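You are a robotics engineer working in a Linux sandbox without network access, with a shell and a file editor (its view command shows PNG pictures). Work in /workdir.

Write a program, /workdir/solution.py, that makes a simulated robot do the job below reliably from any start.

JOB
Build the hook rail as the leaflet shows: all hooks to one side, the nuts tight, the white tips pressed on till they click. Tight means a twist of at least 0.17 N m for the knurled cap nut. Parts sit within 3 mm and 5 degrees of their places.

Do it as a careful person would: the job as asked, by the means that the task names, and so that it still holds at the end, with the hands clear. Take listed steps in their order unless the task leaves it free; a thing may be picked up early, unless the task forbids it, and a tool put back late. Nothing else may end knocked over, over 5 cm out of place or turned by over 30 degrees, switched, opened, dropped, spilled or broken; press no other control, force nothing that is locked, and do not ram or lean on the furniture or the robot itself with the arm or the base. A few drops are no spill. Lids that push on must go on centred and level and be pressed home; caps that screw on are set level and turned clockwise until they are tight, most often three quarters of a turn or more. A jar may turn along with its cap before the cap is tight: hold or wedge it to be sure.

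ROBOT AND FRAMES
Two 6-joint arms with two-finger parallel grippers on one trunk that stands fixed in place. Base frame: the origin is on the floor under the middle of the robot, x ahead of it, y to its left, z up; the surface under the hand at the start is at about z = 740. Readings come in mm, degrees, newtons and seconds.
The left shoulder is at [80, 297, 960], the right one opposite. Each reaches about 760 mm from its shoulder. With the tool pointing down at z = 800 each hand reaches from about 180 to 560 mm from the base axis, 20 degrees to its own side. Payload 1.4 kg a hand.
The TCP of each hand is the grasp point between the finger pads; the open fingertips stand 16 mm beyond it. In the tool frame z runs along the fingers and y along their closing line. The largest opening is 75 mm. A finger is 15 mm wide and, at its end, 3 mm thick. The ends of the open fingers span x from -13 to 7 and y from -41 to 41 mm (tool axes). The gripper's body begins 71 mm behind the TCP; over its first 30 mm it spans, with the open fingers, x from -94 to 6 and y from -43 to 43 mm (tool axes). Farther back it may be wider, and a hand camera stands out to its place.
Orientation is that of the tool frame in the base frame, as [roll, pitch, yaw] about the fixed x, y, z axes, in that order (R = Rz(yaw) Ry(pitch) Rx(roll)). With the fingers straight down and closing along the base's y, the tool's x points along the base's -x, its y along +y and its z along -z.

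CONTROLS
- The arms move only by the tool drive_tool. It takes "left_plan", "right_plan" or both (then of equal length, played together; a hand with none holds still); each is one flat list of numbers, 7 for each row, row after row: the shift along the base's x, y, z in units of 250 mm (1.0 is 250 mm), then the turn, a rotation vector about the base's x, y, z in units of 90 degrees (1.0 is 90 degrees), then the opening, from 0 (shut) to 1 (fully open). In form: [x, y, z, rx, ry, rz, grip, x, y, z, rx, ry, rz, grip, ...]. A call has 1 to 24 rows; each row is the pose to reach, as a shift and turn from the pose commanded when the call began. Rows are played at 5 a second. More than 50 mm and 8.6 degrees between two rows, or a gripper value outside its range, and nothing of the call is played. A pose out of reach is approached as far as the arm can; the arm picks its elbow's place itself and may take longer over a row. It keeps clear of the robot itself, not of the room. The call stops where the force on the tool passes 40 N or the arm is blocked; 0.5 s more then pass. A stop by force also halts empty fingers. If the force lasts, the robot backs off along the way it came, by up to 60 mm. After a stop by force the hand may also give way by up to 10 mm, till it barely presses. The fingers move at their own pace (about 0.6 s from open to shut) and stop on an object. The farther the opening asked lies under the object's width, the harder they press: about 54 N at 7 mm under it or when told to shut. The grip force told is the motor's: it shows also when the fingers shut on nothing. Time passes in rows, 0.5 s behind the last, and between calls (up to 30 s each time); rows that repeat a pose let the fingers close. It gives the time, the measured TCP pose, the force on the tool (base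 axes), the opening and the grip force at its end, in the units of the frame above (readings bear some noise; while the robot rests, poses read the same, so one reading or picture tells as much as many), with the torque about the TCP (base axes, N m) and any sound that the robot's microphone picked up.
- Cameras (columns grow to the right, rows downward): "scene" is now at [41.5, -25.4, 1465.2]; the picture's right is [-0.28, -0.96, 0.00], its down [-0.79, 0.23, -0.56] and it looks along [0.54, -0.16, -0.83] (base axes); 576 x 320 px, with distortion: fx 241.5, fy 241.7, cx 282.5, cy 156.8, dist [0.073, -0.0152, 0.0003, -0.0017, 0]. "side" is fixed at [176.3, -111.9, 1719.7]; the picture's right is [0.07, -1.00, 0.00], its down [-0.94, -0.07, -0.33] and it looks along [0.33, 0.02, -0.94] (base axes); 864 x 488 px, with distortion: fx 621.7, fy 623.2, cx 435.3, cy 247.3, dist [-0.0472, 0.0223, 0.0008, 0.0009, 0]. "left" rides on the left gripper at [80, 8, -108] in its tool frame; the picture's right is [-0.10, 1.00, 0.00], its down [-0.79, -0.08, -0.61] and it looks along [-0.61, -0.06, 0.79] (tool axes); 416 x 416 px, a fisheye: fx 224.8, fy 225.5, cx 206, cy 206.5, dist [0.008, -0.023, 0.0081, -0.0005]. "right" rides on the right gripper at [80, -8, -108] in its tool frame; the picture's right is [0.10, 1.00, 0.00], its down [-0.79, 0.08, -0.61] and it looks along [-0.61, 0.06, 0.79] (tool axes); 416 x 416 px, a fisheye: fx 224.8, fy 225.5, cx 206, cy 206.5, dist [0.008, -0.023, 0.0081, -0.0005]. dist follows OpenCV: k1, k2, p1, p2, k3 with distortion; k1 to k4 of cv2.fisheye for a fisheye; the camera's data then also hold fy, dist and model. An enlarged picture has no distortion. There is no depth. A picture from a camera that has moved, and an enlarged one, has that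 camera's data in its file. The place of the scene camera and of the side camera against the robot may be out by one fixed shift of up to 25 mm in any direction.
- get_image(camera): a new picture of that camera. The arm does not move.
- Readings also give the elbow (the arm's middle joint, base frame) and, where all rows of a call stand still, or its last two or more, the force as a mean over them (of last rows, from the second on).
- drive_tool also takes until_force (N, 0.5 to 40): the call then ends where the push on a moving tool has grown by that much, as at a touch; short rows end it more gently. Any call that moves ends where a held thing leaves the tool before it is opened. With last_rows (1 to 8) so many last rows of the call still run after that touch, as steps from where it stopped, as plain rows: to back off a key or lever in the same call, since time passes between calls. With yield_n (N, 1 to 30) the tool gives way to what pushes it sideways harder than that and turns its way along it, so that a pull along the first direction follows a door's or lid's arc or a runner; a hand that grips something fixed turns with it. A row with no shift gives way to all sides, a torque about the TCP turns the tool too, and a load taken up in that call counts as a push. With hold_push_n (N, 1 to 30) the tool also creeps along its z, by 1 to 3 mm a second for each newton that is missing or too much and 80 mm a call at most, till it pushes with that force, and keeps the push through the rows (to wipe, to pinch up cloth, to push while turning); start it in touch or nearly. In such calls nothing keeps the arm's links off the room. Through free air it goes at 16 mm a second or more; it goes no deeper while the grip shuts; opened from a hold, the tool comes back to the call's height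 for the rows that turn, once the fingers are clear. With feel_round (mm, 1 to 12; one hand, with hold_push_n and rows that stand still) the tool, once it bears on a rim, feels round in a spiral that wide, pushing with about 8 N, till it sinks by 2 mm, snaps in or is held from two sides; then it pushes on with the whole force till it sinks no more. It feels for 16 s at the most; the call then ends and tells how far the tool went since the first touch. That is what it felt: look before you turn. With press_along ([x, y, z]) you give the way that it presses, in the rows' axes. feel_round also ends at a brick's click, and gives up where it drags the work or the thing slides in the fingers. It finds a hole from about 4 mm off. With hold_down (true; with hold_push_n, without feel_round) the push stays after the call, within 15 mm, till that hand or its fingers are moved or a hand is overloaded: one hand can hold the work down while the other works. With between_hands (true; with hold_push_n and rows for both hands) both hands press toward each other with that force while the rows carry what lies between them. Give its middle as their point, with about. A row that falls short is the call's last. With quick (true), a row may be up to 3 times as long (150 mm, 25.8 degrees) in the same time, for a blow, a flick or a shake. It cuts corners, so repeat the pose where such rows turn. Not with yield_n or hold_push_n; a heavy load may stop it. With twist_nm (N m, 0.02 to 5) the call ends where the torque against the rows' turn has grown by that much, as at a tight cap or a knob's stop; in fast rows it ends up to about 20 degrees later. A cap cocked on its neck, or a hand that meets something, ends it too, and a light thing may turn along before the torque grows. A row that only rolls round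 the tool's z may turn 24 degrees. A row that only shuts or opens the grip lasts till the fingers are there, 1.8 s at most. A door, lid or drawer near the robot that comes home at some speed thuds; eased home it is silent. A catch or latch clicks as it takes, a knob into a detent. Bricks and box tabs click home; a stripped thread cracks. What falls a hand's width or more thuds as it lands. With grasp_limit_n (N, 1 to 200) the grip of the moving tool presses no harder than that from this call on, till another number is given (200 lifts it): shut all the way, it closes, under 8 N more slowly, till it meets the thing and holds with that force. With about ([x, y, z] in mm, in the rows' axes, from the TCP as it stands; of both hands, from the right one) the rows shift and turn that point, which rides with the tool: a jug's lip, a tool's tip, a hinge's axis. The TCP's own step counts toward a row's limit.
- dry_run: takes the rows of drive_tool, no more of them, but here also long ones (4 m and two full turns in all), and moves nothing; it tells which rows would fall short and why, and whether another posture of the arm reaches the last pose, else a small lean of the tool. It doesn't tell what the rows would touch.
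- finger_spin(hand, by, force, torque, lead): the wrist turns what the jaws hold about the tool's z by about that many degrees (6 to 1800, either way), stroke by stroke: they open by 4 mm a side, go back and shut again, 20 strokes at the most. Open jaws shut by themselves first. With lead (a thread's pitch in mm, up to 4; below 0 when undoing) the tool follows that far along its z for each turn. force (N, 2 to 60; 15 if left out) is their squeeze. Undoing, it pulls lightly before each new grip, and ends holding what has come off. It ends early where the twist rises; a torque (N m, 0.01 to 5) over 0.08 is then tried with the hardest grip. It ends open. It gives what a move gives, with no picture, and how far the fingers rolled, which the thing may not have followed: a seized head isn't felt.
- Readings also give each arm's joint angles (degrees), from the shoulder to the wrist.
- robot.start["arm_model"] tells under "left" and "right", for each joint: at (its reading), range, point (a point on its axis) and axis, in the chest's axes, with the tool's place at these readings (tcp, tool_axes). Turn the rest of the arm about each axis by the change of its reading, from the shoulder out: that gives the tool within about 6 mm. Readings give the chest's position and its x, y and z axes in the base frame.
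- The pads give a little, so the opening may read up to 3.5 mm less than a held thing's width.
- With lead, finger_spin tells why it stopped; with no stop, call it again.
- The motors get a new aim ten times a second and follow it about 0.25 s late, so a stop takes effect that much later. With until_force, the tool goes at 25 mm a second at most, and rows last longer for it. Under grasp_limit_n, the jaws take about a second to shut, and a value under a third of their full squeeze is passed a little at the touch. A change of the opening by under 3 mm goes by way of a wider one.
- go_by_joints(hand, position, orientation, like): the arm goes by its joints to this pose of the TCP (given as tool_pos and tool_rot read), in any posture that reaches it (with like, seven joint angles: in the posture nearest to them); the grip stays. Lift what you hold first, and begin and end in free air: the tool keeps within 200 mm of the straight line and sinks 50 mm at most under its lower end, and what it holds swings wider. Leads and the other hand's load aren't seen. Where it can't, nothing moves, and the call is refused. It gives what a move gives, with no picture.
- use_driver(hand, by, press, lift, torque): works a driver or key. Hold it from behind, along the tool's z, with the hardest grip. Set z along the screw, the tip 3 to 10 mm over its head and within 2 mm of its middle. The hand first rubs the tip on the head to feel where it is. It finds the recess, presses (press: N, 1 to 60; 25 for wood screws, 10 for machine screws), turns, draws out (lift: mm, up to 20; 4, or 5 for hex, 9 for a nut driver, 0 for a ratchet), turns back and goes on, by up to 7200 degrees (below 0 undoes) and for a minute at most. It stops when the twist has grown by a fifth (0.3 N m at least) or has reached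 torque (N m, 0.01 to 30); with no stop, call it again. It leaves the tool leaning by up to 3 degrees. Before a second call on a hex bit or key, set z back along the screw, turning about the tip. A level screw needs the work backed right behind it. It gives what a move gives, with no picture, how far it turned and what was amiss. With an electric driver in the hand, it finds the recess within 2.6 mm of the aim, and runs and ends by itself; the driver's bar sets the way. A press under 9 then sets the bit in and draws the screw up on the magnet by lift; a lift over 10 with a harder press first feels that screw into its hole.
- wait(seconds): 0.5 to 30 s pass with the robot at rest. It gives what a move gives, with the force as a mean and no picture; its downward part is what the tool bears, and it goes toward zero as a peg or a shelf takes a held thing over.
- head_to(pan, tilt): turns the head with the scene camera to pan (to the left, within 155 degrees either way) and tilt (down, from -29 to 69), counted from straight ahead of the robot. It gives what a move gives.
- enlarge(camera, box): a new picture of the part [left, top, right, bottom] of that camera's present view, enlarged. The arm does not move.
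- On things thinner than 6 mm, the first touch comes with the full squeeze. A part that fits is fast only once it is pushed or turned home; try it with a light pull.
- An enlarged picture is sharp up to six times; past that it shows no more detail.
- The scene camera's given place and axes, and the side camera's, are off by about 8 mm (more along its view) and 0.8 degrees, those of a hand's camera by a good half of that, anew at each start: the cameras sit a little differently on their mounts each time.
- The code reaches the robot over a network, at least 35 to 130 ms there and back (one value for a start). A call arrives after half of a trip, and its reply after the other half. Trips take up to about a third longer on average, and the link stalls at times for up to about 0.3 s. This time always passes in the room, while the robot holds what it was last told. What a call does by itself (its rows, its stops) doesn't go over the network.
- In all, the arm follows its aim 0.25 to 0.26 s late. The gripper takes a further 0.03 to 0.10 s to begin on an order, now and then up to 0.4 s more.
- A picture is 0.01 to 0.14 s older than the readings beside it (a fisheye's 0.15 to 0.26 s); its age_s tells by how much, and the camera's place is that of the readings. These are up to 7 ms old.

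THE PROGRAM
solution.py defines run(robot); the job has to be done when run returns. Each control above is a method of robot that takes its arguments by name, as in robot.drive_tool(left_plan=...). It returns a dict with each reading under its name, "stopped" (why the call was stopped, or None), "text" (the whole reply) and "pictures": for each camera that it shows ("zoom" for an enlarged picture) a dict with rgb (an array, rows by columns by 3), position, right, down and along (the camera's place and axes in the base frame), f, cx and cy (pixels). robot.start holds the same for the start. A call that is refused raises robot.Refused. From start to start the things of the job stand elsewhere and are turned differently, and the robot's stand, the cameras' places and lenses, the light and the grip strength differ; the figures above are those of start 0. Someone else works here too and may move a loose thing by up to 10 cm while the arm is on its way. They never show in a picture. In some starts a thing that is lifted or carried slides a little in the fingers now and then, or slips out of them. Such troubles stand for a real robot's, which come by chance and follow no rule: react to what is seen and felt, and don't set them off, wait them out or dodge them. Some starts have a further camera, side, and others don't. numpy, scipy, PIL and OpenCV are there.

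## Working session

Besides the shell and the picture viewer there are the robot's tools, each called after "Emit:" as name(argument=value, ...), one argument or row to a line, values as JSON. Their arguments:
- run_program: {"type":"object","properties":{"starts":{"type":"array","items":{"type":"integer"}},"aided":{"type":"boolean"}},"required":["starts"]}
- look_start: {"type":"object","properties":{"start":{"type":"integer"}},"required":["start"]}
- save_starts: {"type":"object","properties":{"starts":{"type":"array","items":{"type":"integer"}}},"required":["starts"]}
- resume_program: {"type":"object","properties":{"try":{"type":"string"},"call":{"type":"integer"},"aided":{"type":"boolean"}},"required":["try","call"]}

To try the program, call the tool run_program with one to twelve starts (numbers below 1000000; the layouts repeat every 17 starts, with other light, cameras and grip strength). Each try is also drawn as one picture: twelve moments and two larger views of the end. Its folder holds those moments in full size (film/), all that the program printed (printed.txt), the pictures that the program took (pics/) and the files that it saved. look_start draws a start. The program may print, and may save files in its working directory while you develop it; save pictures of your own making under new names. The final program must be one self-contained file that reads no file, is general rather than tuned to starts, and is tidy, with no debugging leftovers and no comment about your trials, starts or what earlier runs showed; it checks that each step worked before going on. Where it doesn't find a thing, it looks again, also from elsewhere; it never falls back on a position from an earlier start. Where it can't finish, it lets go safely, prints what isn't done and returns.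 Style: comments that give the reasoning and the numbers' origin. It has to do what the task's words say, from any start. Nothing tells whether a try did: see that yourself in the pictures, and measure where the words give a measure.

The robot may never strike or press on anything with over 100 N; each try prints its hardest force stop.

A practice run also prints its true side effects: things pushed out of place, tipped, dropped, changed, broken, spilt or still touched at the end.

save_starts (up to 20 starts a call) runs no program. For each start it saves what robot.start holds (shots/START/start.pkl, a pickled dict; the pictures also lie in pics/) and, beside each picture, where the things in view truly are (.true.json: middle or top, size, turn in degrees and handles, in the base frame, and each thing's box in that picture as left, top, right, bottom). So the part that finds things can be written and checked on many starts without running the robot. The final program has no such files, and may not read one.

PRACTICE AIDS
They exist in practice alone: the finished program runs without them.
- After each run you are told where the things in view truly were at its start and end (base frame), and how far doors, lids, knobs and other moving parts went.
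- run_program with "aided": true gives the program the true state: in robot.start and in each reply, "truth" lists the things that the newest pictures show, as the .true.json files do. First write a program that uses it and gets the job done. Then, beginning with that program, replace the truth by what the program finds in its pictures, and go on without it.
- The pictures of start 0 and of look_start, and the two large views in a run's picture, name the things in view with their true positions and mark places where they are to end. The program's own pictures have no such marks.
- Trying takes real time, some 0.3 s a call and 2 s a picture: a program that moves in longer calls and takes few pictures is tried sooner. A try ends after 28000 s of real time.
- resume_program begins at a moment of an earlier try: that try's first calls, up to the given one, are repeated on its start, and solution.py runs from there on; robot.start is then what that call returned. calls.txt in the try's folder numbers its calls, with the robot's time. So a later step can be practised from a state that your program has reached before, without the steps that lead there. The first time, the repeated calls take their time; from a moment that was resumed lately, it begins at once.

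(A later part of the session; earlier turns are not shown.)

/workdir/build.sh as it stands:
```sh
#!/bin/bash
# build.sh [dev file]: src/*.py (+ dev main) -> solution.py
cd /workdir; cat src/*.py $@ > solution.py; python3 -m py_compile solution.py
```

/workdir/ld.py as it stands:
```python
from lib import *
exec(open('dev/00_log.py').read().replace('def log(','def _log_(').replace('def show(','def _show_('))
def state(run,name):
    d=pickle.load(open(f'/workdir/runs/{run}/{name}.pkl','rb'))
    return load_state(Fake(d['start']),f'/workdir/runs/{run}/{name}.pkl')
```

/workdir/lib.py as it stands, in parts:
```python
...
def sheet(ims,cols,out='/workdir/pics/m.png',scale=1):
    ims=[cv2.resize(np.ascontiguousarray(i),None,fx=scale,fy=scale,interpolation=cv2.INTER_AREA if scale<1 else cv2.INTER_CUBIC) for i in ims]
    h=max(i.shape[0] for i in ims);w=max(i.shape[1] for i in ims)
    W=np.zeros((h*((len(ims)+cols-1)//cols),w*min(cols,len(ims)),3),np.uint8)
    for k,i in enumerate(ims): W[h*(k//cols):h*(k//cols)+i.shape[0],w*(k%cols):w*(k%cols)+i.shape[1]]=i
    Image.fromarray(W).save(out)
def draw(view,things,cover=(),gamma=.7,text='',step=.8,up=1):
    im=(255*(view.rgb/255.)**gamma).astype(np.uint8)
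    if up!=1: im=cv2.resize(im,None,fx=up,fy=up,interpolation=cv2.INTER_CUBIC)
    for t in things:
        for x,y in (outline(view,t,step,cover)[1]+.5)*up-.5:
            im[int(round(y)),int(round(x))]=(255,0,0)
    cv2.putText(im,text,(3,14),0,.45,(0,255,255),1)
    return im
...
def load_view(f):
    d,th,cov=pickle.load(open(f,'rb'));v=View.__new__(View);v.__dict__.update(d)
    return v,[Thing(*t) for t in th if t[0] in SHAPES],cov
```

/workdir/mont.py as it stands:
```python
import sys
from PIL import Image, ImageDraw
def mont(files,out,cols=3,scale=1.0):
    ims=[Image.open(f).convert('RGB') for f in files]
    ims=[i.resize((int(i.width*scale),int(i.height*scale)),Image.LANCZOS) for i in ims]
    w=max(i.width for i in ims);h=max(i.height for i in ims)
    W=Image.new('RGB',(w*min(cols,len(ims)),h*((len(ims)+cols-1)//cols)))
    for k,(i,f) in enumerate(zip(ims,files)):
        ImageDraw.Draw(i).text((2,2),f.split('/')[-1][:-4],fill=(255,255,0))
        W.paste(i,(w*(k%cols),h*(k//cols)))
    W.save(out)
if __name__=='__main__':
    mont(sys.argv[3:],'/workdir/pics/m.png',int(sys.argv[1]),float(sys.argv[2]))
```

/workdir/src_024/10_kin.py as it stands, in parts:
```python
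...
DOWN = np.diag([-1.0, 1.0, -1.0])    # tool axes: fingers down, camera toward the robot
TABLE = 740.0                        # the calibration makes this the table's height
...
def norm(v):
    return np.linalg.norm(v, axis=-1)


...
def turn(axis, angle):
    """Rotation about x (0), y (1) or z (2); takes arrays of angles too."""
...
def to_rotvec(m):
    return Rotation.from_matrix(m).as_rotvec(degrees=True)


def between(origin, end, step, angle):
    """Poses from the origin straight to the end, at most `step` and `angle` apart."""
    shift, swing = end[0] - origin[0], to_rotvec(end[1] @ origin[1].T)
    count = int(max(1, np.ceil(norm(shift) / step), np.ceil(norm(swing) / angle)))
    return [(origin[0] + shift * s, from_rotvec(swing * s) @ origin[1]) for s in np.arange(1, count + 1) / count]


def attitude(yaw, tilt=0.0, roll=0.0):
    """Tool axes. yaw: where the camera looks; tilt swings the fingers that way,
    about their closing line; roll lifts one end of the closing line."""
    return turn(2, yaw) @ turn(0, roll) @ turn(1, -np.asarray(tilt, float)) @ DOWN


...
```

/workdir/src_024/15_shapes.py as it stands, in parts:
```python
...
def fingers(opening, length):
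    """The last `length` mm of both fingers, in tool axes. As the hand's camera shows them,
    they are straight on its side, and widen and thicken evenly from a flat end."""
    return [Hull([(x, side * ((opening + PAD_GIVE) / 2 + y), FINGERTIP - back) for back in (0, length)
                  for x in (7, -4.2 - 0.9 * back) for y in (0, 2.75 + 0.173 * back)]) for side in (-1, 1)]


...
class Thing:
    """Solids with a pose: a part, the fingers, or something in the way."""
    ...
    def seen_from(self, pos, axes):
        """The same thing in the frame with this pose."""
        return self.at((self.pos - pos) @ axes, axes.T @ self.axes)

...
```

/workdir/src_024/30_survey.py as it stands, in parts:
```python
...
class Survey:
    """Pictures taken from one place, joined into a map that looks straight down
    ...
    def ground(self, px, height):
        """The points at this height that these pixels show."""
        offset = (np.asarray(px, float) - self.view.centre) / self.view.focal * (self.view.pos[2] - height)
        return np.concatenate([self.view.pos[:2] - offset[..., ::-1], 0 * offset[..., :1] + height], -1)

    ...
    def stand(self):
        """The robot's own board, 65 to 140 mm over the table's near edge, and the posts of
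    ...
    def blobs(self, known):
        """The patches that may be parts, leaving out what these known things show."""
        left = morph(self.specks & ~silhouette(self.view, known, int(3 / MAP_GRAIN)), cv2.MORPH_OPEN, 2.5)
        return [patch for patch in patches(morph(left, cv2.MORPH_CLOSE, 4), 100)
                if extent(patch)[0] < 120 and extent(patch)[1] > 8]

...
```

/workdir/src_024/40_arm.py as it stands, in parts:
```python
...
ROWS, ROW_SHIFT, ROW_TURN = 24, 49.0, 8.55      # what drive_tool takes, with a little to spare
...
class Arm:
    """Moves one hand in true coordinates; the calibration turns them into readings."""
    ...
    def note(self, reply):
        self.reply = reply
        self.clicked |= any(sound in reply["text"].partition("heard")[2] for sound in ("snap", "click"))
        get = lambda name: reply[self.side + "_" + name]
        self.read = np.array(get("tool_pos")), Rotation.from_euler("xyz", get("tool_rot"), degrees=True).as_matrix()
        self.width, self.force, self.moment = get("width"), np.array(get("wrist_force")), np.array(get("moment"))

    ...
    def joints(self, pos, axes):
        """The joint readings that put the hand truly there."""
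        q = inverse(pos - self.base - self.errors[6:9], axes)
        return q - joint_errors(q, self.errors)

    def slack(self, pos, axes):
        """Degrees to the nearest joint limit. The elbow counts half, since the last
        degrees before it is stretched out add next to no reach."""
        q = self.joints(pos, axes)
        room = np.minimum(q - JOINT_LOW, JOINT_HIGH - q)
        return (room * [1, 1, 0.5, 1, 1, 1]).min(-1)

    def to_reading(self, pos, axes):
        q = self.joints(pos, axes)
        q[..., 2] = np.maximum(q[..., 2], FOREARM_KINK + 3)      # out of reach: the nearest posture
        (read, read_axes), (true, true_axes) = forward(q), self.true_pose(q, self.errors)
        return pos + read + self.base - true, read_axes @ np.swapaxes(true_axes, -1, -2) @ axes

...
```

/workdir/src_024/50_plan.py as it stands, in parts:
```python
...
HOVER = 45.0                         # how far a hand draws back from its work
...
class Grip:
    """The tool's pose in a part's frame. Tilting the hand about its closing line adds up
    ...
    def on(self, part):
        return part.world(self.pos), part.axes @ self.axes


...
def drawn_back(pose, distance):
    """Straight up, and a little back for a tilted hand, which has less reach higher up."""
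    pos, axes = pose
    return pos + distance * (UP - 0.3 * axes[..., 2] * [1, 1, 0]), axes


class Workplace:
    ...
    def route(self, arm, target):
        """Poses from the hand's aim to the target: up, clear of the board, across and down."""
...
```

```bash
cd /workdir && ls shots | tr '\n' ' '; ls shots/0 shots/0/pics; cat tplan.py; python3 - <<'E'
import json,glob,numpy as np
for s in sorted(int(d.split('/')[-1]) for d in glob.glob('shots/*')):
    seen={}
    for f in glob.glob(f'shots/{s}/pics/*.true.json')+glob.glob(f'shots/{s}/*.true.json'):
        d=json.load(open(f))
        for t in (d if isinstance(d,list) else d.get('things',[])): seen[t.get('name')]=t
    for k,t in seen.items():
        if 'plate' in k or 'bar' in k: print(s,k,{a:b for a,b in t.items() if a not in('name','box')})
E
```

```text
0 1 10 11 12 13 14 15 16 2 3 4 5 6 7 8 9 shots/0:
pics
start.pkl

shots/0/pics:
000_left.json
000_left.png
000_left.true.json
000_right.json
000_right.png
000_right.true.json
000_scene.json
000_scene.png
000_scene.true.json
000_side.json
000_side.png
000_side.true.json
from ld import *
import time
from multiprocessing import Pool
def world(run):
    tiles=tiles_of(run)
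    start=pickle.load(open(run+'/data.pkl','rb'))['start'] if '007' in run else pickle.load(open(run+'/spacer.pkl','rb'))['start']
    P=Job(Fake(start))
    def hm():
        e=Survey(tiles).strip('plate',62,TABLE).pos[2]-TABLE
        for t in tiles: t.pos=t.pos-UP*e
        return Survey(tiles)
    P.head_map=hm;P.survey()
    if '007' in run: off=pickle.load(open('/tmp/worlds.pkl','rb'))[int(run.split('start')[1])]['off']
    else: off=pickle.load(open(run+'/spacer.pkl','rb'))['arms']['right']['errors'][6:9]
    P.right.errors[6:9]=P.left.errors[6:9]=off;P.doubtful=[]
    return P
from tmap import tiles_of
def go(run):
    P=world(run);t0=time.time();res=run[5:]
    for kind in SEAT_HEIGHTS:
        out=[]
        for seat in seats(kind):
            tg=P.on_plate(seat);txt=''
            if not any(p.sort==kind for p in P.loose): out.append('-');P.fitted.append(tg);continue
            for n in range(4):
                try: part,A,g,s,end=P.next_move(tg)
                except Setback: txt+='NONE'+str(P.doubtful[0].pos.round());P.doubtful=[];break
                m='' if P.margin==MARGINS[0] else '!%.1f'%P.margin
                P.loose.remove(part)
                if norm(end.pos-tg.pos)<1: txt+='F%d'%g.tilt+('(%d,%d)'%(g.turned,g.roll) if kind=='bar' or g.turned%180 else '')+m;break
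                txt+='%s%s%s%d%s>'%(A.side[0],'p'*(g.hold=='prong'),'N'*(part.kind!=kind),g.tilt,m);P.loose.append(end)
            if kind=='nut':
                g,a,b=P.spanner(tg.at(tg.pos+7*UP));txt+='[%d:%d]'%(g.tilt,a-b)
            P.fitted.append(tg);out.append(txt)
        res+=' | '+kind+' '+' '.join(out)
    return res+' %ds'%(time.time()-t0)
if __name__=='__main__':
    runs=sys.argv[1:] or sorted(glob.glob('runs/007_*'))+[d for d in sorted(glob.glob('runs/022_*')) if glob.glob(d+'/spacer.pkl')]
    for r in Pool(2).imap(go,runs): print(r,flush=True)
0 wall plate {'centre': [487.0, -138.0, 768.0], 'size': [340.0, 60.0, 56.0], 'yaw': -90.0, 'tilt': 0, 'foot_top_z': [740.0, 796.0]}
0 face bar {'centre': [575.0, -70.0, 757.0], 'size': [340.0, 30.0, 6.0], 'yaw': -81.0, 'tilt': 0, 'foot_top_z': [754.0, 760.0]}
1 wall plate {'centre': [407.0, -201.0, 768.0], 'size': [340.0, 60.0, 56.0], 'yaw': -89.0, 'tilt': 0, 'foot_top_z': [740.0, 796.0]}
1 face bar {'centre': [483.0, -127.0, 757.0], 'size': [340.0, 30.0, 6.0], 'yaw': -89.0, 'tilt': 0, 'foot_top_z': [754.0, 760.0]}
2 wall plate {'centre': [489.0, -133.0, 768.0], 'size': [340.0, 60.0, 56.0], 'yaw': -85.0, 'tilt': 0, 'foot_top_z': [740.0, 796.0]}
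2 face bar {'centre': [580.0, -100.0, 757.0], 'size': [340.0, 30.0, 6.0], 'yaw': -90.0, 'tilt': 0, 'foot_top_z': [754.0, 760.0]}
3 wall plate {'centre': [430.0, -150.0, 768.0], 'size': [340.0, 60.0, 56.0], 'yaw': -90.0, 'tilt': 0, 'foot_top_z': [740.0, 796.0]}
3 face bar {'centre': [521.0, -100.0, 757.0], 'size': [340.0, 30.0, 6.0], 'yaw': -89.0, 'tilt': 0, 'foot_top_z': [754.0, 760.0]}
4 wall plate {'centre': [448.0, -292.0, 768.0], 'size': [340.0, 60.0, 56.0], 'yaw': -90.0, 'tilt': 0, 'foot_top_z': [740.0, 796.0]}
4 face bar {'centre': [530.0, -145.0, 757.0], 'size': [340.0, 30.0, 6.0], 'yaw': -94.0, 'tilt': 0, 'foot_top_z': [754.0, 760.0]}
5 wall plate {'centre': [468.0, -179.0, 768.0], 'size': [340.0, 60.0, 56.0], 'yaw': -91.0, 'tilt': 0, 'foot_top_z': [740.0, 796.0]}
5 face bar {'centre': [577.0, -179.0, 757.0], 'size': [340.0, 30.0, 6.0], 'yaw': -98.0, 'tilt': 0, 'foot_top_z': [754.0, 760.0]}
6 wall plate {'centre': [378.0, -151.0, 768.0], 'size': [340.0, 60.0, 56.0], 'yaw': -86.0, 'tilt': 0, 'foot_top_z': [740.0, 796.0]}
6 face bar {'centre': [479.0, -123.0, 757.0], 'size': [340.0, 30.0, 6.0], 'yaw': -89.0, 'tilt': 0, 'foot_top_z': [754.0, 760.0]}
7 wall plate {'centre': [439.0, -187.0, 768.0], 'size': [340.0, 60.0, 56.0], 'yaw': -91.0, 'tilt': 0, 'foot_top_z': [740.0, 796.0]}
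7 face bar {'centre': [552.0, -133.0, 757.0], 'size': [340.0, 30.0, 6.0], 'yaw': -98.0, 'tilt': 0, 'foot_top_z': [754.0, 760.0]}
8 wall plate {'centre': [431.0, -71.0, 768.0], 'size': [340.0, 60.0, 56.0], 'yaw': -86.0, 'tilt': 0, 'foot_top_z': [740.0, 796.0]}
8 face bar {'centre': [544.0, -72.0, 757.0], 'size': [340.0, 30.0, 6.0], 'yaw': -91.0, 'tilt': 0, 'foot_top_z': [754.0, 760.0]}
9 wall plate {'centre': [494.0, -154.0, 768.0], 'size': [340.0, 60.0, 56.0], 'yaw': -89.0, 'tilt': 0, 'foot_top_z': [740.0, 796.0]}
9 face bar {'centre': [571.0, -105.0, 757.0], 'size': [340.0, 30.0, 6.0], 'yaw': -88.0, 'tilt': 0, 'foot_top_z': [754.0, 760.0]}
10 wall plate {'centre': [387.0, -180.0, 768.0], 'size': [340.0, 60.0, 56.0], 'yaw': -92.0, 'tilt': 0, 'foot_top_z': [740.0, 796.0]}
10 face bar {'centre': [475.0, -157.0, 757.0], 'size': [340.0, 30.0, 6.0], 'yaw': -92.0, 'tilt': 0, 'foot_top_z': [754.0, 760.0]}
11 wall plate {'centre': [478.0, -206.0, 768.0], 'size': [340.0, 60.0, 56.0], 'yaw': -85.0, 'tilt': 0, 'foot_top_z': [740.0, 796.0]}
11 face bar {'centre': [596.0, -344.0, 757.0], 'size': [340.0, 30.0, 6.0], 'yaw': -86.0, 'tilt': 0, 'foot_top_z': [754.0, 760.0]}
12 wall plate {'centre': [477.0, -232.0, 768.0], 'size': [340.0, 60.0, 56.0], 'yaw': -88.0, 'tilt': 0, 'foot_top_z': [740.0, 796.0]}
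12 face bar {'centre': [580.0, -183.0, 757.0], 'size': [340.0, 30.0, 6.0], 'yaw': -91.0, 'tilt': 0, 'foot_top_z': [754.0, 760.0]}
13 wall plate {'centre': [398.0, -111.0, 768.0], 'size': [340.0, 60.0, 56.0], 'yaw': -80.0, 'tilt': 0, 'foot_top_z': [740.0, 796.0]}
13 face bar {'centre': [506.0, -15.0, 757.0], 'size': [340.0, 30.0, 6.0], 'yaw': -89.0, 'tilt': 0, 'foot_top_z': [754.0, 760.0]}
14 wall plate {'centre': [463.0, -57.0, 768.0], 'size': [340.0, 60.0, 56.0], 'yaw': -102.0, 'tilt': 0, 'foot_top_z': [740.0, 796.0]}
14 face bar {'centre': [571.0, -100.0, 757.0], 'size': [340.0, 30.0, 6.0], 'yaw': -91.0, 'tilt': 0, 'foot_top_z': [754.0, 760.0]}
15 wall plate {'centre': [462.0, -224.0, 768.0], 'size': [340.0, 60.0, 56.0], 'yaw': 93.0, 'tilt': 0, 'foot_top_z': [740.0, 796.0]}
15 face bar {'centre': [588.0, -201.0, 757.0], 'size': [340.0, 30.0, 6.0], 'yaw': -77.0, 'tilt': 0, 'foot_top_z': [754.0, 760.0]}
16 wall plate {'centre': [522.0, -158.0, 768.0], 'size': [340.0, 60.0, 56.0], 'yaw': -88.0, 'tilt': 0, 'foot_top_z': [740.0, 796.0]}
16 face bar {'centre': [607.0, -175.0, 757.0], 'size': [340.0, 30.0, 6.0], 'yaw': -85.0, 'tilt': 0, 'foot_top_z': [754.0, 760.0]}
```

```bash
cd /workdir && sed -n 126,137p runs/024_start31/log.txt | cut -c1-200; ls runs/024_start31/v*_slab.jpg; grep -n "pin \|slab" runs/024_start31/log.txt | sed -n 5,20p; grep -h -A12 "== fetch bar" runs/024_start*/log.txt | grep "^pin"; python3 - <<'E'
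import glob,os
from mont import mont
fs=[]
for s in (31,25):
    for f in sorted(glob.glob(f'runs/024_start{s}/v*_slab.jpg'))[:: 6 if s==31 else 2]:
        n=int(os.path.basename(f)[1:4]);fs+=[f'runs/024_start{s}/v{n-1:03d}_stud.jpg',f]
mont(fs,'pics/m.png',4,0.9)
E
```

```text
== fetch bar 5 90 -12 bar right 2.50 [585.8 -90.9 754. ] [477.1 -48.1 763.5] -12.74 423.20
  settle [-0.6 -0.5 -1.2] [ 0.1 -0.2  0.1]
look bar [-1.  -1.5 -0.4] -0.35 0.99
  settle [-0.6 -0.2 -0.7] [0.2 0.1 0.1]
look bar [-0.3 -0.7  0.8] 0.06 0.87
shut 29.60 [-3.2 -2.4  2. ] [-0.2  0.7  0.4]
held 29.60 [-0.4  0.7  0.5] [-0.5 -0.1  0.2] 0.89
  settle [-0.6  1.1 -0.2] [0.2 0.2 0.1]
held 29.60 [ 0.1  0.  -0.1] [ 0.   0.1 -0. ] 0.85
  slab [ 1. -0.  0.] 0.15 1.00
pin [-0.3  0.1 -0. ] 0.00
SETBACK the place for a bar is not in sight 452.60
runs/024_start31/v079_slab.jpg
runs/024_start31/v092_slab.jpg
runs/024_start31/v105_slab.jpg
runs/024_start31/v118_slab.jpg
runs/024_start31/v131_slab.jpg
runs/024_start31/v144_slab.jpg
runs/024_start31/v155_slab.jpg
135:  slab [ 1. -0.  0.] 0.15 1.00
136:pin [-0.3  0.1 -0. ] 0.00
149:  slab [ 1.3 -0.   0. ] 0.12 1.00
150:pin [-0.3  0.1 -0. ] 0.00
163:  slab [ 0.6 -0.   0. ] 0.18 1.00
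164:pin [-0.4  0.1 -0. ] 0.00
177:  slab [ 1. -0.  0.] 0.09 1.00
178:pin [-0.2  0.  -0. ] 0.00
191:  slab [ 1.1 -0.   0. ] 0.11 1.00
192:pin [-0.2  0.1 -0. ] 0.00
205:  slab [ 1.1 -0.   0. ] 0.07 1.00
206:pin [-0.1  0.  -0. ] 0.00
219:  slab [-0.9  0.  -0. ] 0.12 0.92
220:pin [1.9 0.4 1.1] 0.80
pin [ 2.5 -0.2  0.2] 0.70
pin [ 1.4 -1.6  0.4] 0.66
pin [1.3 1.8 0.5] 0.68
pin [0.6 0.3 0.7] 0.80
pin [0.4 0.8 0.2] 0.84
pin [ 1.1 -1.1  0.7] 0.84
pin [-0.3 -0.  -0. ] 0.00
pin [-0. -0. -0.] 0.00
pin [1.9 2.9 0.6] 0.80
pin [ 2.6 -2.2  0.8] 0.79
pin [ 0.9 -1.6  0.3] 0.67
pin [-0.3  0.1 -0. ] 0.00
pin [-0.3  0.1 -0. ] 0.00
pin [-0.4  0.1 -0. ] 0.00
pin [-0.2  0.  -0. ] 0.00
pin [-0.2  0.1 -0. ] 0.00
pin [-0.1  0.  -0. ] 0.00
pin [1.9 0.4 1.1] 0.80
pin [0.9 4.9 0.4] 0.76
```

View /workdir/pics/m.png

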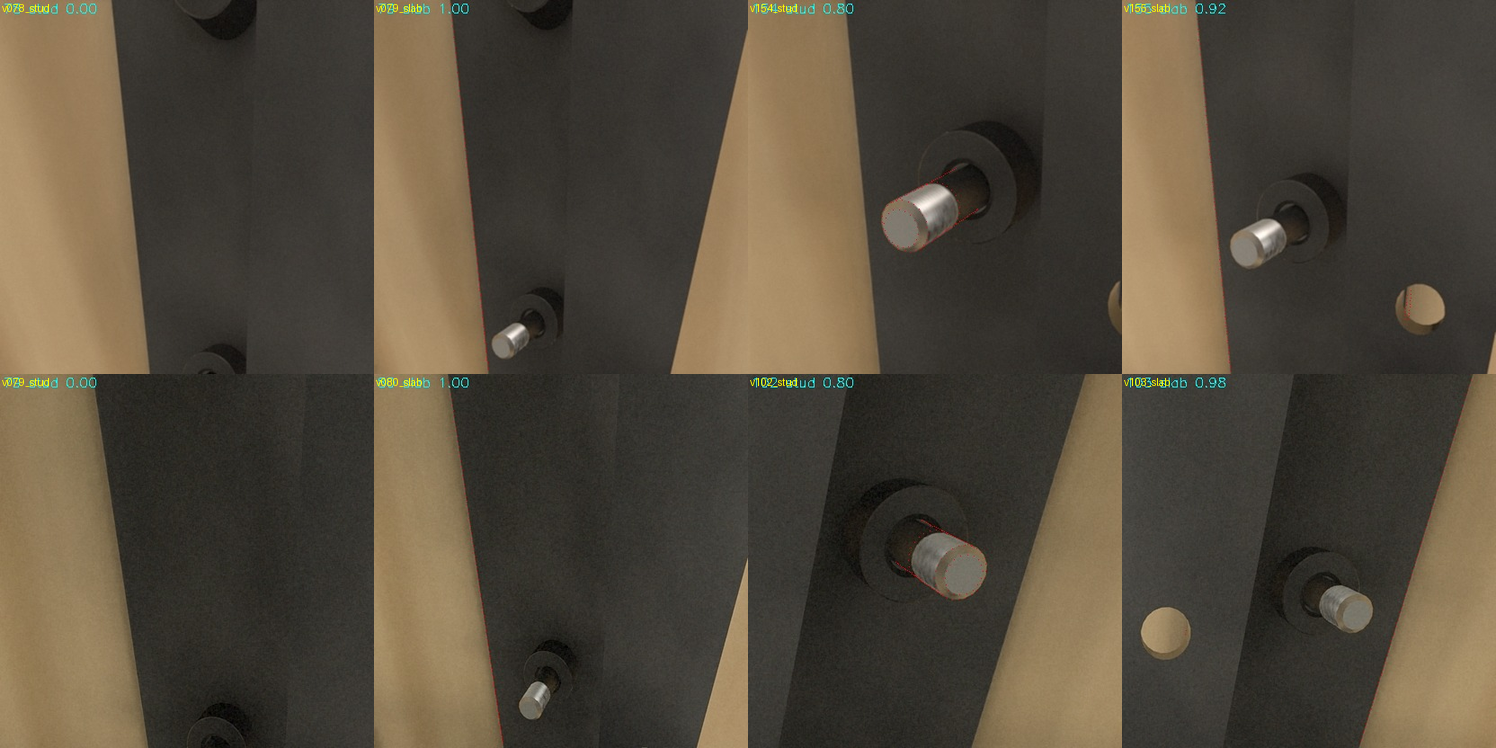

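```bash
cd /workdir && grep -n "==\|SETBACK\|STOP\|survey\|gone\|found\|^pin\|follow" runs/024_start18/log.txt | cut -c1-170 | head -70
```

```text
1:survey 9.20 bar 499 -119, hook 510 -565, hook 422 -452, hook 245 -428, hook 264 -329, nut 616 80, nut 394 227, nut 265 -180, nut 256 -63, spacer 565 -45, spacer 485 88,
28:== fetch spacer 0 0.00 0.00 spacer right 2.50 [318.2  60.3 740. ] [420.4 -65.2 746.1] 31.06 96.50
37:pin [1.  1.6 0.9] 0.68
41:== fetch spacer 0 0.00 0.00 spacer right 2.50 [448.5  28.9 740. ] [ 422.5 -148.9  746.1] 20.83 182.50
50:pin [ 0.2 -1.   0.6] 0.69
56:== fetch spacer -10 0.00 0.00 spacer right 2.50 [565.4 -44.9 740. ] [ 423.9 -234.7  746.1] 10.80 225.50
65:pin [-0.8 -0.1  0.5] 0.82
69:== fetch spacer -10 0.00 0.00 spacer right 2.50 [484.9  88.1 740. ] [ 424.3 -319.8  746.1] 0.70 263.40
78:pin [ 0.  -0.6  0.7] 0.79
83:== fetch bar 0 90 0 bar right 2.50 [ 499.  -119.2  754. ] [ 422.7 -192.8  762.1] 0.70 304.90
93:pin [ 1.4 -1.6  0.4] 0.66
97:== fetch hook 0 180 0.00 hook right 2.50 [ 264.3 -328.9  740. ] [422.3 -66.6 764.1] -179.30 343.60
106:pin [-1.5  2.7  0.8] 0.80
111:== fetch hook 0 180 0.00 hook right 2.50 [ 422.5 -452.2  740. ] [ 422.5 -149.4  764.1] -178.98 386.10
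120:pin [-0.3 -0.   0.4] 0.79
124:== fetch hook 10 180 0.00 hook right 2.50 [ 510.2 -564.6  740. ] [ 423.8 -234.4  764.1] -178.94 431.40
133:pin [-0.  -0.9  0.1] 0.77
137:== relay hook -20 0 0.00 hook right 2.50 [ 244.7 -427.6  740. ] [ 260. -600.  740.] -178.95 472.20
146:== fetch hook 0 180 0.00 hook right 2.50 [ 260.  -600.6  740. ] [ 425.3 -320.2  764.1] -178.95 503.60
155:pin [-0.2 -0.3  0.7] 0.75
161:== fetch nut 0 0.00 0.00 nut right 2.50 [ 265.4 -180.3  740. ] [420.7 -65.4 780.1] 31.01 548.90
171:pin [0.5 1.5 0.4] 0.92
188:== fetch nut 0 0.00 0.00 nut right 2.50 [255.8 -63.3 740. ] [ 422.5 -149.2  780.1] 20.88 678.20
198:pin [-0.  -1.1  0.4] 0.94
215:== fetch nut 30 0.00 0.00 nut right 2.50 [393.8 227.3 740. ] [ 423.7 -235.1  780.1] 10.89 808.50
225:pin [ 1.2  0.2 -0.1] 0.77
244:== relay nut 40 0.00 0.00 nut right 2.50 [616.1  80.3 740. ] [300.  20. 740.] 51.04 945.10
253:== fetch nut 0 0.00 0.00 nut right 2.50 [298.9  22.1 740. ] [ 426.2 -319.9  780.1] 1.04 970.20
263:pin [0.5 0.2 0.2] 0.86
281:== fetch tip 0 0.00 0.00 tip right 2.50 [ 237.9 -518.8  740. ] [375.2 -65.8 794.1] 41.16 1098.20
291:pin [8.2 3.  0.2] 0.61
302:== fetch tip 0 0.00 0.00 tip right 2.50 [ 344.3 -250.9  740. ] [ 381.5 -148.2  794.1] 29.22 1140.50
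312:pin [-1.  -2.6  0.2] 0.75
323:== fetch tip 0 0.00 0.00 tip right 2.50 [ 310.2 -105.2  740. ] [ 380.2 -235.3  794.1] 9.68 1178.00
333:pin [-0.1 -0.7 -0.5] 0.84
343:follow [0.2 0.7 1.9] -0.11 0.55
344:survey 1218.90  doubtful  [ 426.6 -193.6  738.1]
346:== sweep [ 210. -300.  740.] right []
348:== sweep [210. -80. 740.] right [('tip', array([207., -24., 740.])), ('nut', array([ 168., -123.,  740.])), ('nut', array([166., -88., 740.]))]
351:== examine tip [207.2 -24.2 740. ] right 1251.80
368:  found 1 tip [205.  -22.8 739.5] -0.00
369:  found 0 [] [] []
370:== examine nut [ 168.  -122.5  740. ] None 1251.80
371:== examine nut [165.9 -87.7 740. ] None 1251.80
372:== relay tip -40 0.00 0.00 tip right 2.50 [205.  -22.8 739.5] [ 300. -120.  740.] 109.76 1251.80
381:== fetch tip 0 0.00 0.00 tip right 2.50 [292.5 -56.6 740. ] [ 379.7 -320.9  794.1] -0.24 1302.50
384:SETBACK a tip is not where it was 1309.80
385:follow [27.4  9.8  1.9] -9.83 0.43
386:survey 1320.20  doubtful tip 292 -57, [ 454.  -183.8  738.1]
389:== examine tip [292.5 -56.6 740. ] right 1339.90
406:  found 1 tip [294.2 -56.  738.7] 0.00
407:  found 0 [] [] []
408:== fetch tip -10 0.00 0.00 tip right 2.50 [294.2 -56.  738.7] [ 386.1 -301.2  794.1] -0.07 1339.90
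418:pin [ 1.3 -2.4  0.2] 0.84
```

```bash
cd /workdir && sed -n 372,386p runs/024_start18/log.txt | cut -c1-200; grep -n " 12[5-9][0-9]\.\| 13[01][0-9]\." runs/024_start18/calls.txt | cut -c1-220 | head -50; head -3 runs/024_start18/calls.txt | cut -c1-200
```

```text
== relay tip -40 0.00 0.00 tip right 2.50 [205.  -22.8 739.5] [ 300. -120.  740.] 109.76 1251.80
  settle [0.6 0.8 0.3] [ 0.2 -0.1  0.1]
look tip [-0.8 -0.8  3.8] 0.00 1.00
  settle [1.  0.9 0.6] [ 0.1 -0.1 -0. ]
look tip [0.8 0.7 4.3] 0.00 1.00
shut 13.70 [-0.4 -1.3  7.4] [-0.6  0.9  2.2]
held 13.70 [2.3 0.2 0.4] [0.  0.9 0. ] 0.95
held 13.70 [ 1.  -0.2 -1. ] [-0.1  1.2 -0.1] 0.91
set down True [-7.5 63.4  3.8]
== fetch tip 0 0.00 0.00 tip right 2.50 [292.5 -56.6 740. ] [ 379.7 -320.9  794.1] -0.24 1302.50
  settle [ 1.1 59.1 -2.9] [ 42.7  44.6 -70.7]
look tip [-1.  -0.2  0.1] 0.00 0.29
SETBACK a tip is not where it was 1309.80
follow [27.4  9.8  1.9] -9.83 0.43
survey 1320.20  doubtful tip 292 -57, [ 454.  -183.8  738.1]
718:718 1251.8 s drive_tool
719:719 1251.8 s enlarge
720:720 1281.1 s drive_tool
721:721 1284.1 s drive_tool
722:722 1284.1 s enlarge
723:723 1285.2 s drive_tool
724:724 1288.1 s drive_tool
725:725 1288.2 s enlarge
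726:726 1290.1 s drive_tool
727:727 1291.1 s drive_tool
728:728 1292.9 s drive_tool
729:729 1293.0 s enlarge
730:730 1296.0 s drive_tool
731:731 1297.1 s drive_tool
732:732 1297.2 s enlarge
733:733 1298.5 s drive_tool
734:734 1300.1 s drive_tool
735:735 1301.1 s drive_tool
736:736 1302.5 s drive_tool
737:737 1306.8 s drive_tool
738:738 1309.8 s drive_tool
739:739 1309.9 s enlarge
740:740 1311.0 s drive_tool
741:741 1312.4 s drive_tool
742:742 1317.8 s drive_tool
1 5.2 s drive_tool
2 9.2 s drive_tool
3 10.3 s head_to
```

```bash
cd /workdir && ls runs/024_start18/v1[3-5]*.pkl | tr '\n' ' ' | sed 's/runs.024_start18.//g'; python3 - <<'E'
from ld import *
J=state('024_start18','nut');A=J.right
import glob
for fn in sorted(glob.glob('runs/024_start18/v1[4-5]*_tip.pkl')):
    v,t,c=load_view(fn);p,a=v.tool
    print(fn[-14:],v.joints.round(0),p.round(0),Rotation.from_matrix(a@DOWN).as_euler('ZXY',degrees=True).round(0), t[0].pos.round())
E
tail -5 runs/024_start18/printed.txt | cut -c1-300; ls runs/024_start18/pics | tail -5
```

```text
v130_id.pkl v131_id.pkl v132_id.pkl v133_id.pkl v134_tip.pkl v135_tip.pkl v136_tip.pkl v137_tip.pkl v138_tip.pkl v139_map.pkl v140_id.pkl v141_id.pkl v142_id.pkl v143_id.pkl v144_tip.pkl v145_tip.pkl v146_tip.pkl v147_tip.pkl v148_pin.pkl 8/v144_tip.pkl [56. 40. 95. 54.  1. -5.] [262. -26. 803.] [50. -0. 11.] [294. -57. 740.]
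8/v145_tip.pkl [49. 41. 97. 49. -0.  2.] [297. -56. 782.] [50.  0. 10.] [293. -57. 741.]
8/v146_tip.pkl [49. 39. 96. 53. -0.  2.] [296. -54. 803.] [50. -0. 10.] [294. -56. 785.]
8/v147_tip.pkl [-1. 33. 96. 58. -0.  2.] [ 397. -299.  840.] [ 0. -0.  9.] [ 394. -299.  823.]
831_zoom.png
834_zoom.json
834_zoom.png
835_zoom.json
835_zoom.png
```

```bash
cd /workdir && python3 - <<'E'
from ld import *
J=state('024_start18','nut');A=J.right
import glob
V={}
for n in range(134,139):
    v,t,c=load_view(f'runs/024_start18/v{n}_tip.pkl');p,a=v.tool;V[n]=v
    print(n,v.joints.round(0),p.round(0),Rotation.from_matrix(a@DOWN).as_euler('ZXY',degrees=True).round(0), t[0].pos.round())
A.aim=A.to_reading(*V[136].tool)
J.loose=[];J.stand=J.map.stand()
g=Grip('tip',-40);A.load=Thing('tip',(0,0,0)).seen_from(g.pos,g.axes)
tg=drawn_back(g.on(Thing('tip',(300,-120,740),turn(2,109.76))),HOVER)
print(tg[0],A.joints(*tg).round())
for p,a in J.route(A,tg): print(p.round(),A.joints(p,a).round(),A.slack(p,a).round(1))
E
ls runs/024_start18/film; python3 mont.py 5 0.7 runs/024_start18/v13[4-8]_tip.jpg
```

```text
134 [ 46.  52.  88.  62.  32. -48.] [225.  20. 803.] [-10.   0.  40.] [204. -24. 743.]
135 [ 43.  49. 102.  54.  31. -44.] [212. -24. 782.] [-10.   0.  40.] [205. -23. 744.]
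136 [ 42.  46. 101.  58.  31. -44.] [215. -25. 803.] [-10.  -0.  40.] [211. -24. 784.]
137 [ 40.  65.  63.  86.  15. -18.] [295. -45. 803.] [16.  0. 39.] [292. -46. 785.]
138 [ 39.  36. 142. -38.  44. -88.] [266.  40. 800.] [-50.  39.  43.] [291. -57. 740.]
[ 296.11028981 -109.1722022   802.95641905] [ 63.  46. 102.  60. -28.  40.]
[216. -25. 810.] [ 42.  45. 101.  59.  31. -44.] 28.6
[237. -25. 810.] [ 40.  48.  95.  63.  30. -42.] 24.7
[258. -25. 810.] [ 38.  51.  89.  67.  29. -40.] 20.8
[279. -25. 810.] [ 36.  55.  82.  71.  28. -38.] 16.6
[300. -25. 810.] [ 35.  58.  75.  76.  27. -36.] 12.2
[300. -27. 810.] [ 35.  59.  73.  78.  26. -35.] 10.5
[301. -30. 810.] [ 36.  61.  69.  81.  24. -31.] 7.1
[301. -35. 810.] [ 37.  64.  65.  85.  21. -26.] 3.2
[302. -40. 810.] [ 38.  66.  61.  88.  18. -21.] -0.1
[302. -44. 810.] [ 40.  67.  58.  91.  14. -17.] -2.8
[302. -49. 810.] [ 41.  68.  55.  93.  11. -13.] -4.8
[302. -54. 810.] [43. 69. 54. 94.  8. -9.] -6.0
[303. -58. 810.] [44. 69. 54. 94.  5. -5.] -6.5
[303. -63. 810.] [46. 69. 55. 94.  2. -1.] -6.1
[303. -67. 810.] [47. 68. 57. 93. -2.  3.] -5.1
[303. -72. 810.] [49. 66. 60. 91. -5.  6.] -3.4
[303. -76. 810.] [51. 64. 64. 89. -8. 10.] -1.2
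[302. -81. 810.] [ 52.  62.  68.  86. -11.  14.] 1.5
[302. -85. 810.] [ 54.  60.  73.  83. -14.  18.] 4.7
[302. -90. 810.] [ 56.  57.  78.  80. -17.  22.] 8.2
[302. -94. 810.] [ 58.  55.  83.  76. -20.  26.] 12.1
[301. -99. 810.] [ 59.  52.  89.  72. -23.  31.] 16.4
[ 301. -103.  810.] [ 61.  49.  94.  67. -25.  35.] 21.0
[ 300. -106.  810.] [ 62.  46.  99.  63. -27.  39.] 24.7
[ 300. -108.  810.] [ 63.  45. 101.  62. -28.  41.] 26.5
[ 296. -108.  810.] [ 63.  45. 101.  62. -28.  40.] 26.5
[ 296. -109.  803.] [ 63.  46. 102.  60. -28.  40.] 27.8
00_0s.png
01_47s.png
02_83s.png
03_137s.png
04_230s.png
05_360s.png
06_496s.png
07_683s.png
08_842s.png
09_1044s.png
10_1220s.png
11_1396s.png
```

View /workdir/pics/m.png

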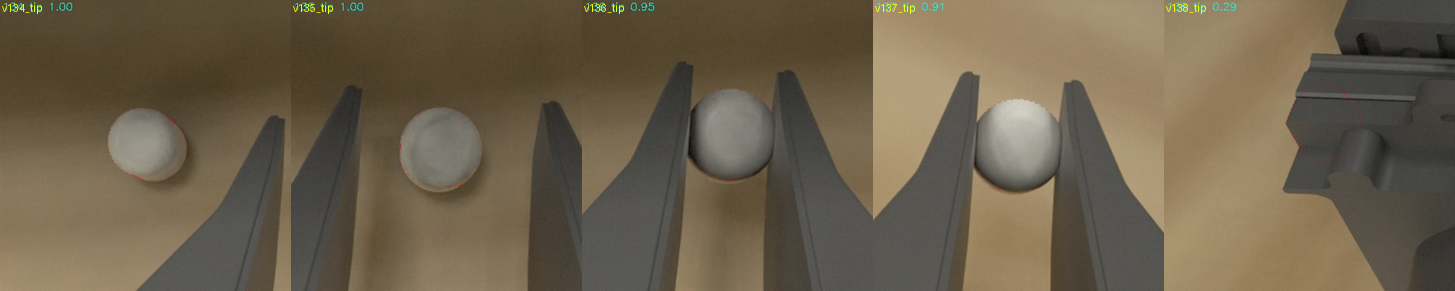

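```bash
cd /workdir
cat > dev/e7.py <<'E'

def run(robot):
    A=Arm(robot,'right')
    def go(poses):
        way=[A.aim]
        for e in poses: way+=between(way[-1],e,ROW_SHIFT,ROW_TURN)
        pos,axes=(np.array(c) for c in zip(*way[:25]))
        rows=np.c_[(pos[1:]-pos[0])/250,to_rotvec(axes[1:]@axes[0].T)/90,np.ones(len(pos)-1)]
        A.note(robot.drive_tool(right_plan=rows.ravel().tolist()));A.aim=pos[-1],axes[-1]
        r=A.reply;print(len(rows),r['stopped'],[l for l in r['text'].split('\n') if not l.startswith(('left_','right_','chest','head','time'))][:4],(A.read[0]-A.aim[0]).round(1),to_rotvec(A.read[1]@A.aim[1].T).round(1),r['right_joint angles'],[k for k in r if not k.startswith(('left','right'))])
    go([(np.array([380.,-300,900]),attitude(0))])
    go([(np.array([380.,-300,900]),attitude(0,-20)),(np.array([380.,-300,900]),attitude(0,-45)),(np.array([380.,-300,900]),attitude(0,0))])
    go([A.aim])
    A.aim=A.read
    go([(np.array([380.,-300,900]),attitude(0))])
    go([(np.array([560.,-300,900]),attitude(0)),(np.array([380.,-300,900]),attitude(0))])
    go([A.aim])
E
./build.sh dev/00_log.py dev/e7.py
```

```text
(no output)
```

Emit:
run_program(
  starts=[1],
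)

```text
start 1: the program ran to its end; ended at 7 s after 6 calls; force stops 0; side effects: none; picture: runs/025_start1/film.png
truly, at the start (base frame, mm): wall plate middle [407.0, -201.0, 768.0], turned -89.0 degrees; face bar middle [483.0, -127.0, 757.0], turned -89.0 degrees; rail spacer middle [433.0, 20.0, 748.0], turned -17.0 degrees; rail hook middle [242.0, -442.0, 760.0], turned 63.0 degrees; rail spacer middle [548.0, -53.0, 748.0], turned -172.0 degrees; rail hook middle [492.0, -555.0, 760.0], turned -179.0 degrees; rail spacer middle [303.0, 52.0, 748.0], turned -90.0 degrees; rail hook middle [408.0, -443.0, 760.0], turned 168.0 degrees; rail spacer middle [470.0, 80.0, 748.0], turned 111.0 degrees; rail hook middle [239.0, -350.0, 760.0], turned -34.0 degrees; knurled cap nut middle [241.0, -71.0, 751.0], turned 38.0 degrees; hook tip middle [295.0, -113.0, 748.0], turned -74.0 degrees; knurled cap nut middle [600.0, 71.0, 751.0], turned -148.0 degrees; hook tip middle [190.0, -32.0, 748.0], turned -166.0 degrees; knurled cap nut middle [380.0, 220.0, 751.0], turned 11.0 degrees; hook tip middle [221.0, -525.0, 748.0], turned -110.0 degrees
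truly, at the end (base frame, mm): wall plate middle [407.0, -201.0, 768.0], turned -89.0 degrees; face bar middle [483.0, -127.0, 757.0], turned -89.0 degrees; rail spacer middle [433.0, 20.0, 748.0], turned -17.0 degrees; rail hook middle [242.0, -442.0, 760.0], turned 63.0 degrees; rail spacer middle [548.0, -53.0, 748.0], turned -172.0 degrees; rail hook middle [492.0, -555.0, 760.0], turned -179.0 degrees; rail spacer middle [303.0, 52.0, 748.0], turned -90.0 degrees; rail hook middle [408.0, -443.0, 760.0], turned 168.0 degrees; rail spacer middle [470.0, 80.0, 748.0], turned 111.0 degrees; rail hook middle [239.0, -350.0, 760.0], turned -34.0 degrees; knurled cap nut middle [241.0, -71.0, 751.0], turned 38.0 degrees; hook tip middle [295.0, -113.0, 748.0], turned -74.0 degrees; knurled cap nut middle [600.0, 71.0, 751.0], turned -148.0 degrees; hook tip middle [190.0, -32.0, 748.0], turned -166.0 degrees; knurled cap nut middle [380.0, 220.0, 751.0], turned 11.0 degrees; hook tip middle [221.0, -525.0, 748.0], turned -110.0 degrees
5 None ["right joints allow a turn about the tool's z of: [120.0, -120.0]"] [-0.6 -3.3  1.1] [-0.2 -0.1 -0.3] [-0.4, 22.0, 0.0, 96.3, 61.6, 90.2, -0.2] ['stopped', 'text', 'time_s', 'chest position', 'chest axes', 'head pan, tilt', 'pictures']
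12 None ['right hand out of reach, approached as far as the arm can: row 4 (row 4: joint 4 at its end (1 is at the shoulder); short by 1.0 mm and 6.0 degrees)', "right joints allow a turn about the tool's z of: [120.0, -120.0]"] [ 1.7 -1.6 -1. ] [-0.  21.1  0. ] [-0.2, 43.3, 0.0, 70.7, 87.1, 90.1, -0.2] ['stopped', 'text', 'time_s', 'chest position', 'chest axes', 'head pan, tilt', 'pictures']
1 None ["right joints allow a turn about the tool's z of: [120.0, -120.0]"] [ 1.7 -1.6 -1. ] [-0.  21.1  0. ] [-0.2, 43.3, 0.0, 70.7, 87.1, 90.1, -0.2] ['stopped', 'text', 'time_s', 'chest position', 'chest axes', 'head pan, tilt', 'pictures']
3 None ["right joints allow a turn about the tool's z of: [120.0, -120.0]"] [-2.1  0.1 -0.5] [-0.1  1.2  0.3] [0.1, 22.9, 0.0, 95.6, 62.7, 90.1, -0.1] ['stopped', 'text', 'time_s', 'chest position', 'chest axes', 'head pan, tilt', 'pictures']
8 None ['right hand out of reach, approached as far as the arm can: row 4 (row 4: joint 4 at its end (1 is at the shoulder); short by 46.0 mm and 0.0 degrees)', "right joints allow a turn about the tool's z of: [120.0, -120.0]"] [145.5   0.2  -3.9] [-0.1 -2.9  0.1] [0.1, 60.4, 0.0, 32.4, 84.3, 90.1, 0.0] ['stopped', 'text', 'time_s', 'chest position', 'chest axes', 'head pan, tilt', 'pictures']
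1 None ["right joints allow a turn about the tool's z of: [120.0, -120.0]"] [146.6   0.5  -3. ] [-0.1 -3.3  0.1] [0.1, 60.4, 0.0, 32.2, 84.2, 90.1, 0.0] ['stopped', 'text', 'time_s', 'chest position', 'chest axes', 'head pan, tilt', 'pictures']
```

```bash
cd /workdir && cat > mkid.py <<'E'
# collect distinct examined things from runs -> /tmp/id2.pkl
from lib import *
import re
from multiprocessing import Pool
def job(run):
    fs=sorted(glob.glob(run+'/v*_id.pkl'));out=[];pts=[]
    for a,b in zip(fs[::2],fs[1::2]):
        v0,t,_=load_view(a);v1,_,_=load_view(b)
        ray=v0.axes@np.r_[((v0.size-1)/2-v0.centre)/v0.focal,1];p=v0.pos+ray*(750-v0.pos[2])/ray[2];p[2]=TABLE
        if sum(norm(p-q)<15 for q in pts)>=2 or any(norm(v0.pos-o[2][0].pos)<.01 for o in out): continue
        pts.append(p)
        S=Survey([v0],p[:2]-130,p[:2]+130);cov=[Thing('fingers',*v0.tool,fingers(75,80))]
        if [b for b in S.blobs(cov) if norm((S.ground(b,TABLE+10)-p)[:,:2]).min()<25]: out.append((run[5:8]+'.'+run.split('start')[1]+'/'+a[-10:-7],t[0].kind if t else None,[v0,v1],p))
    return out
D=sum(Pool(2).map(job,sys.argv[1:]),[])
pickle.dump(D,open('/tmp/id2.pkl','wb'))
sheet([draw(e[2][0],[],text='%s %s'%e[:2]) [:, :] for e in D],8,scale=.55);print(len(D))
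E
python3 mkid.py runs/024_start*
```

```text
28
```

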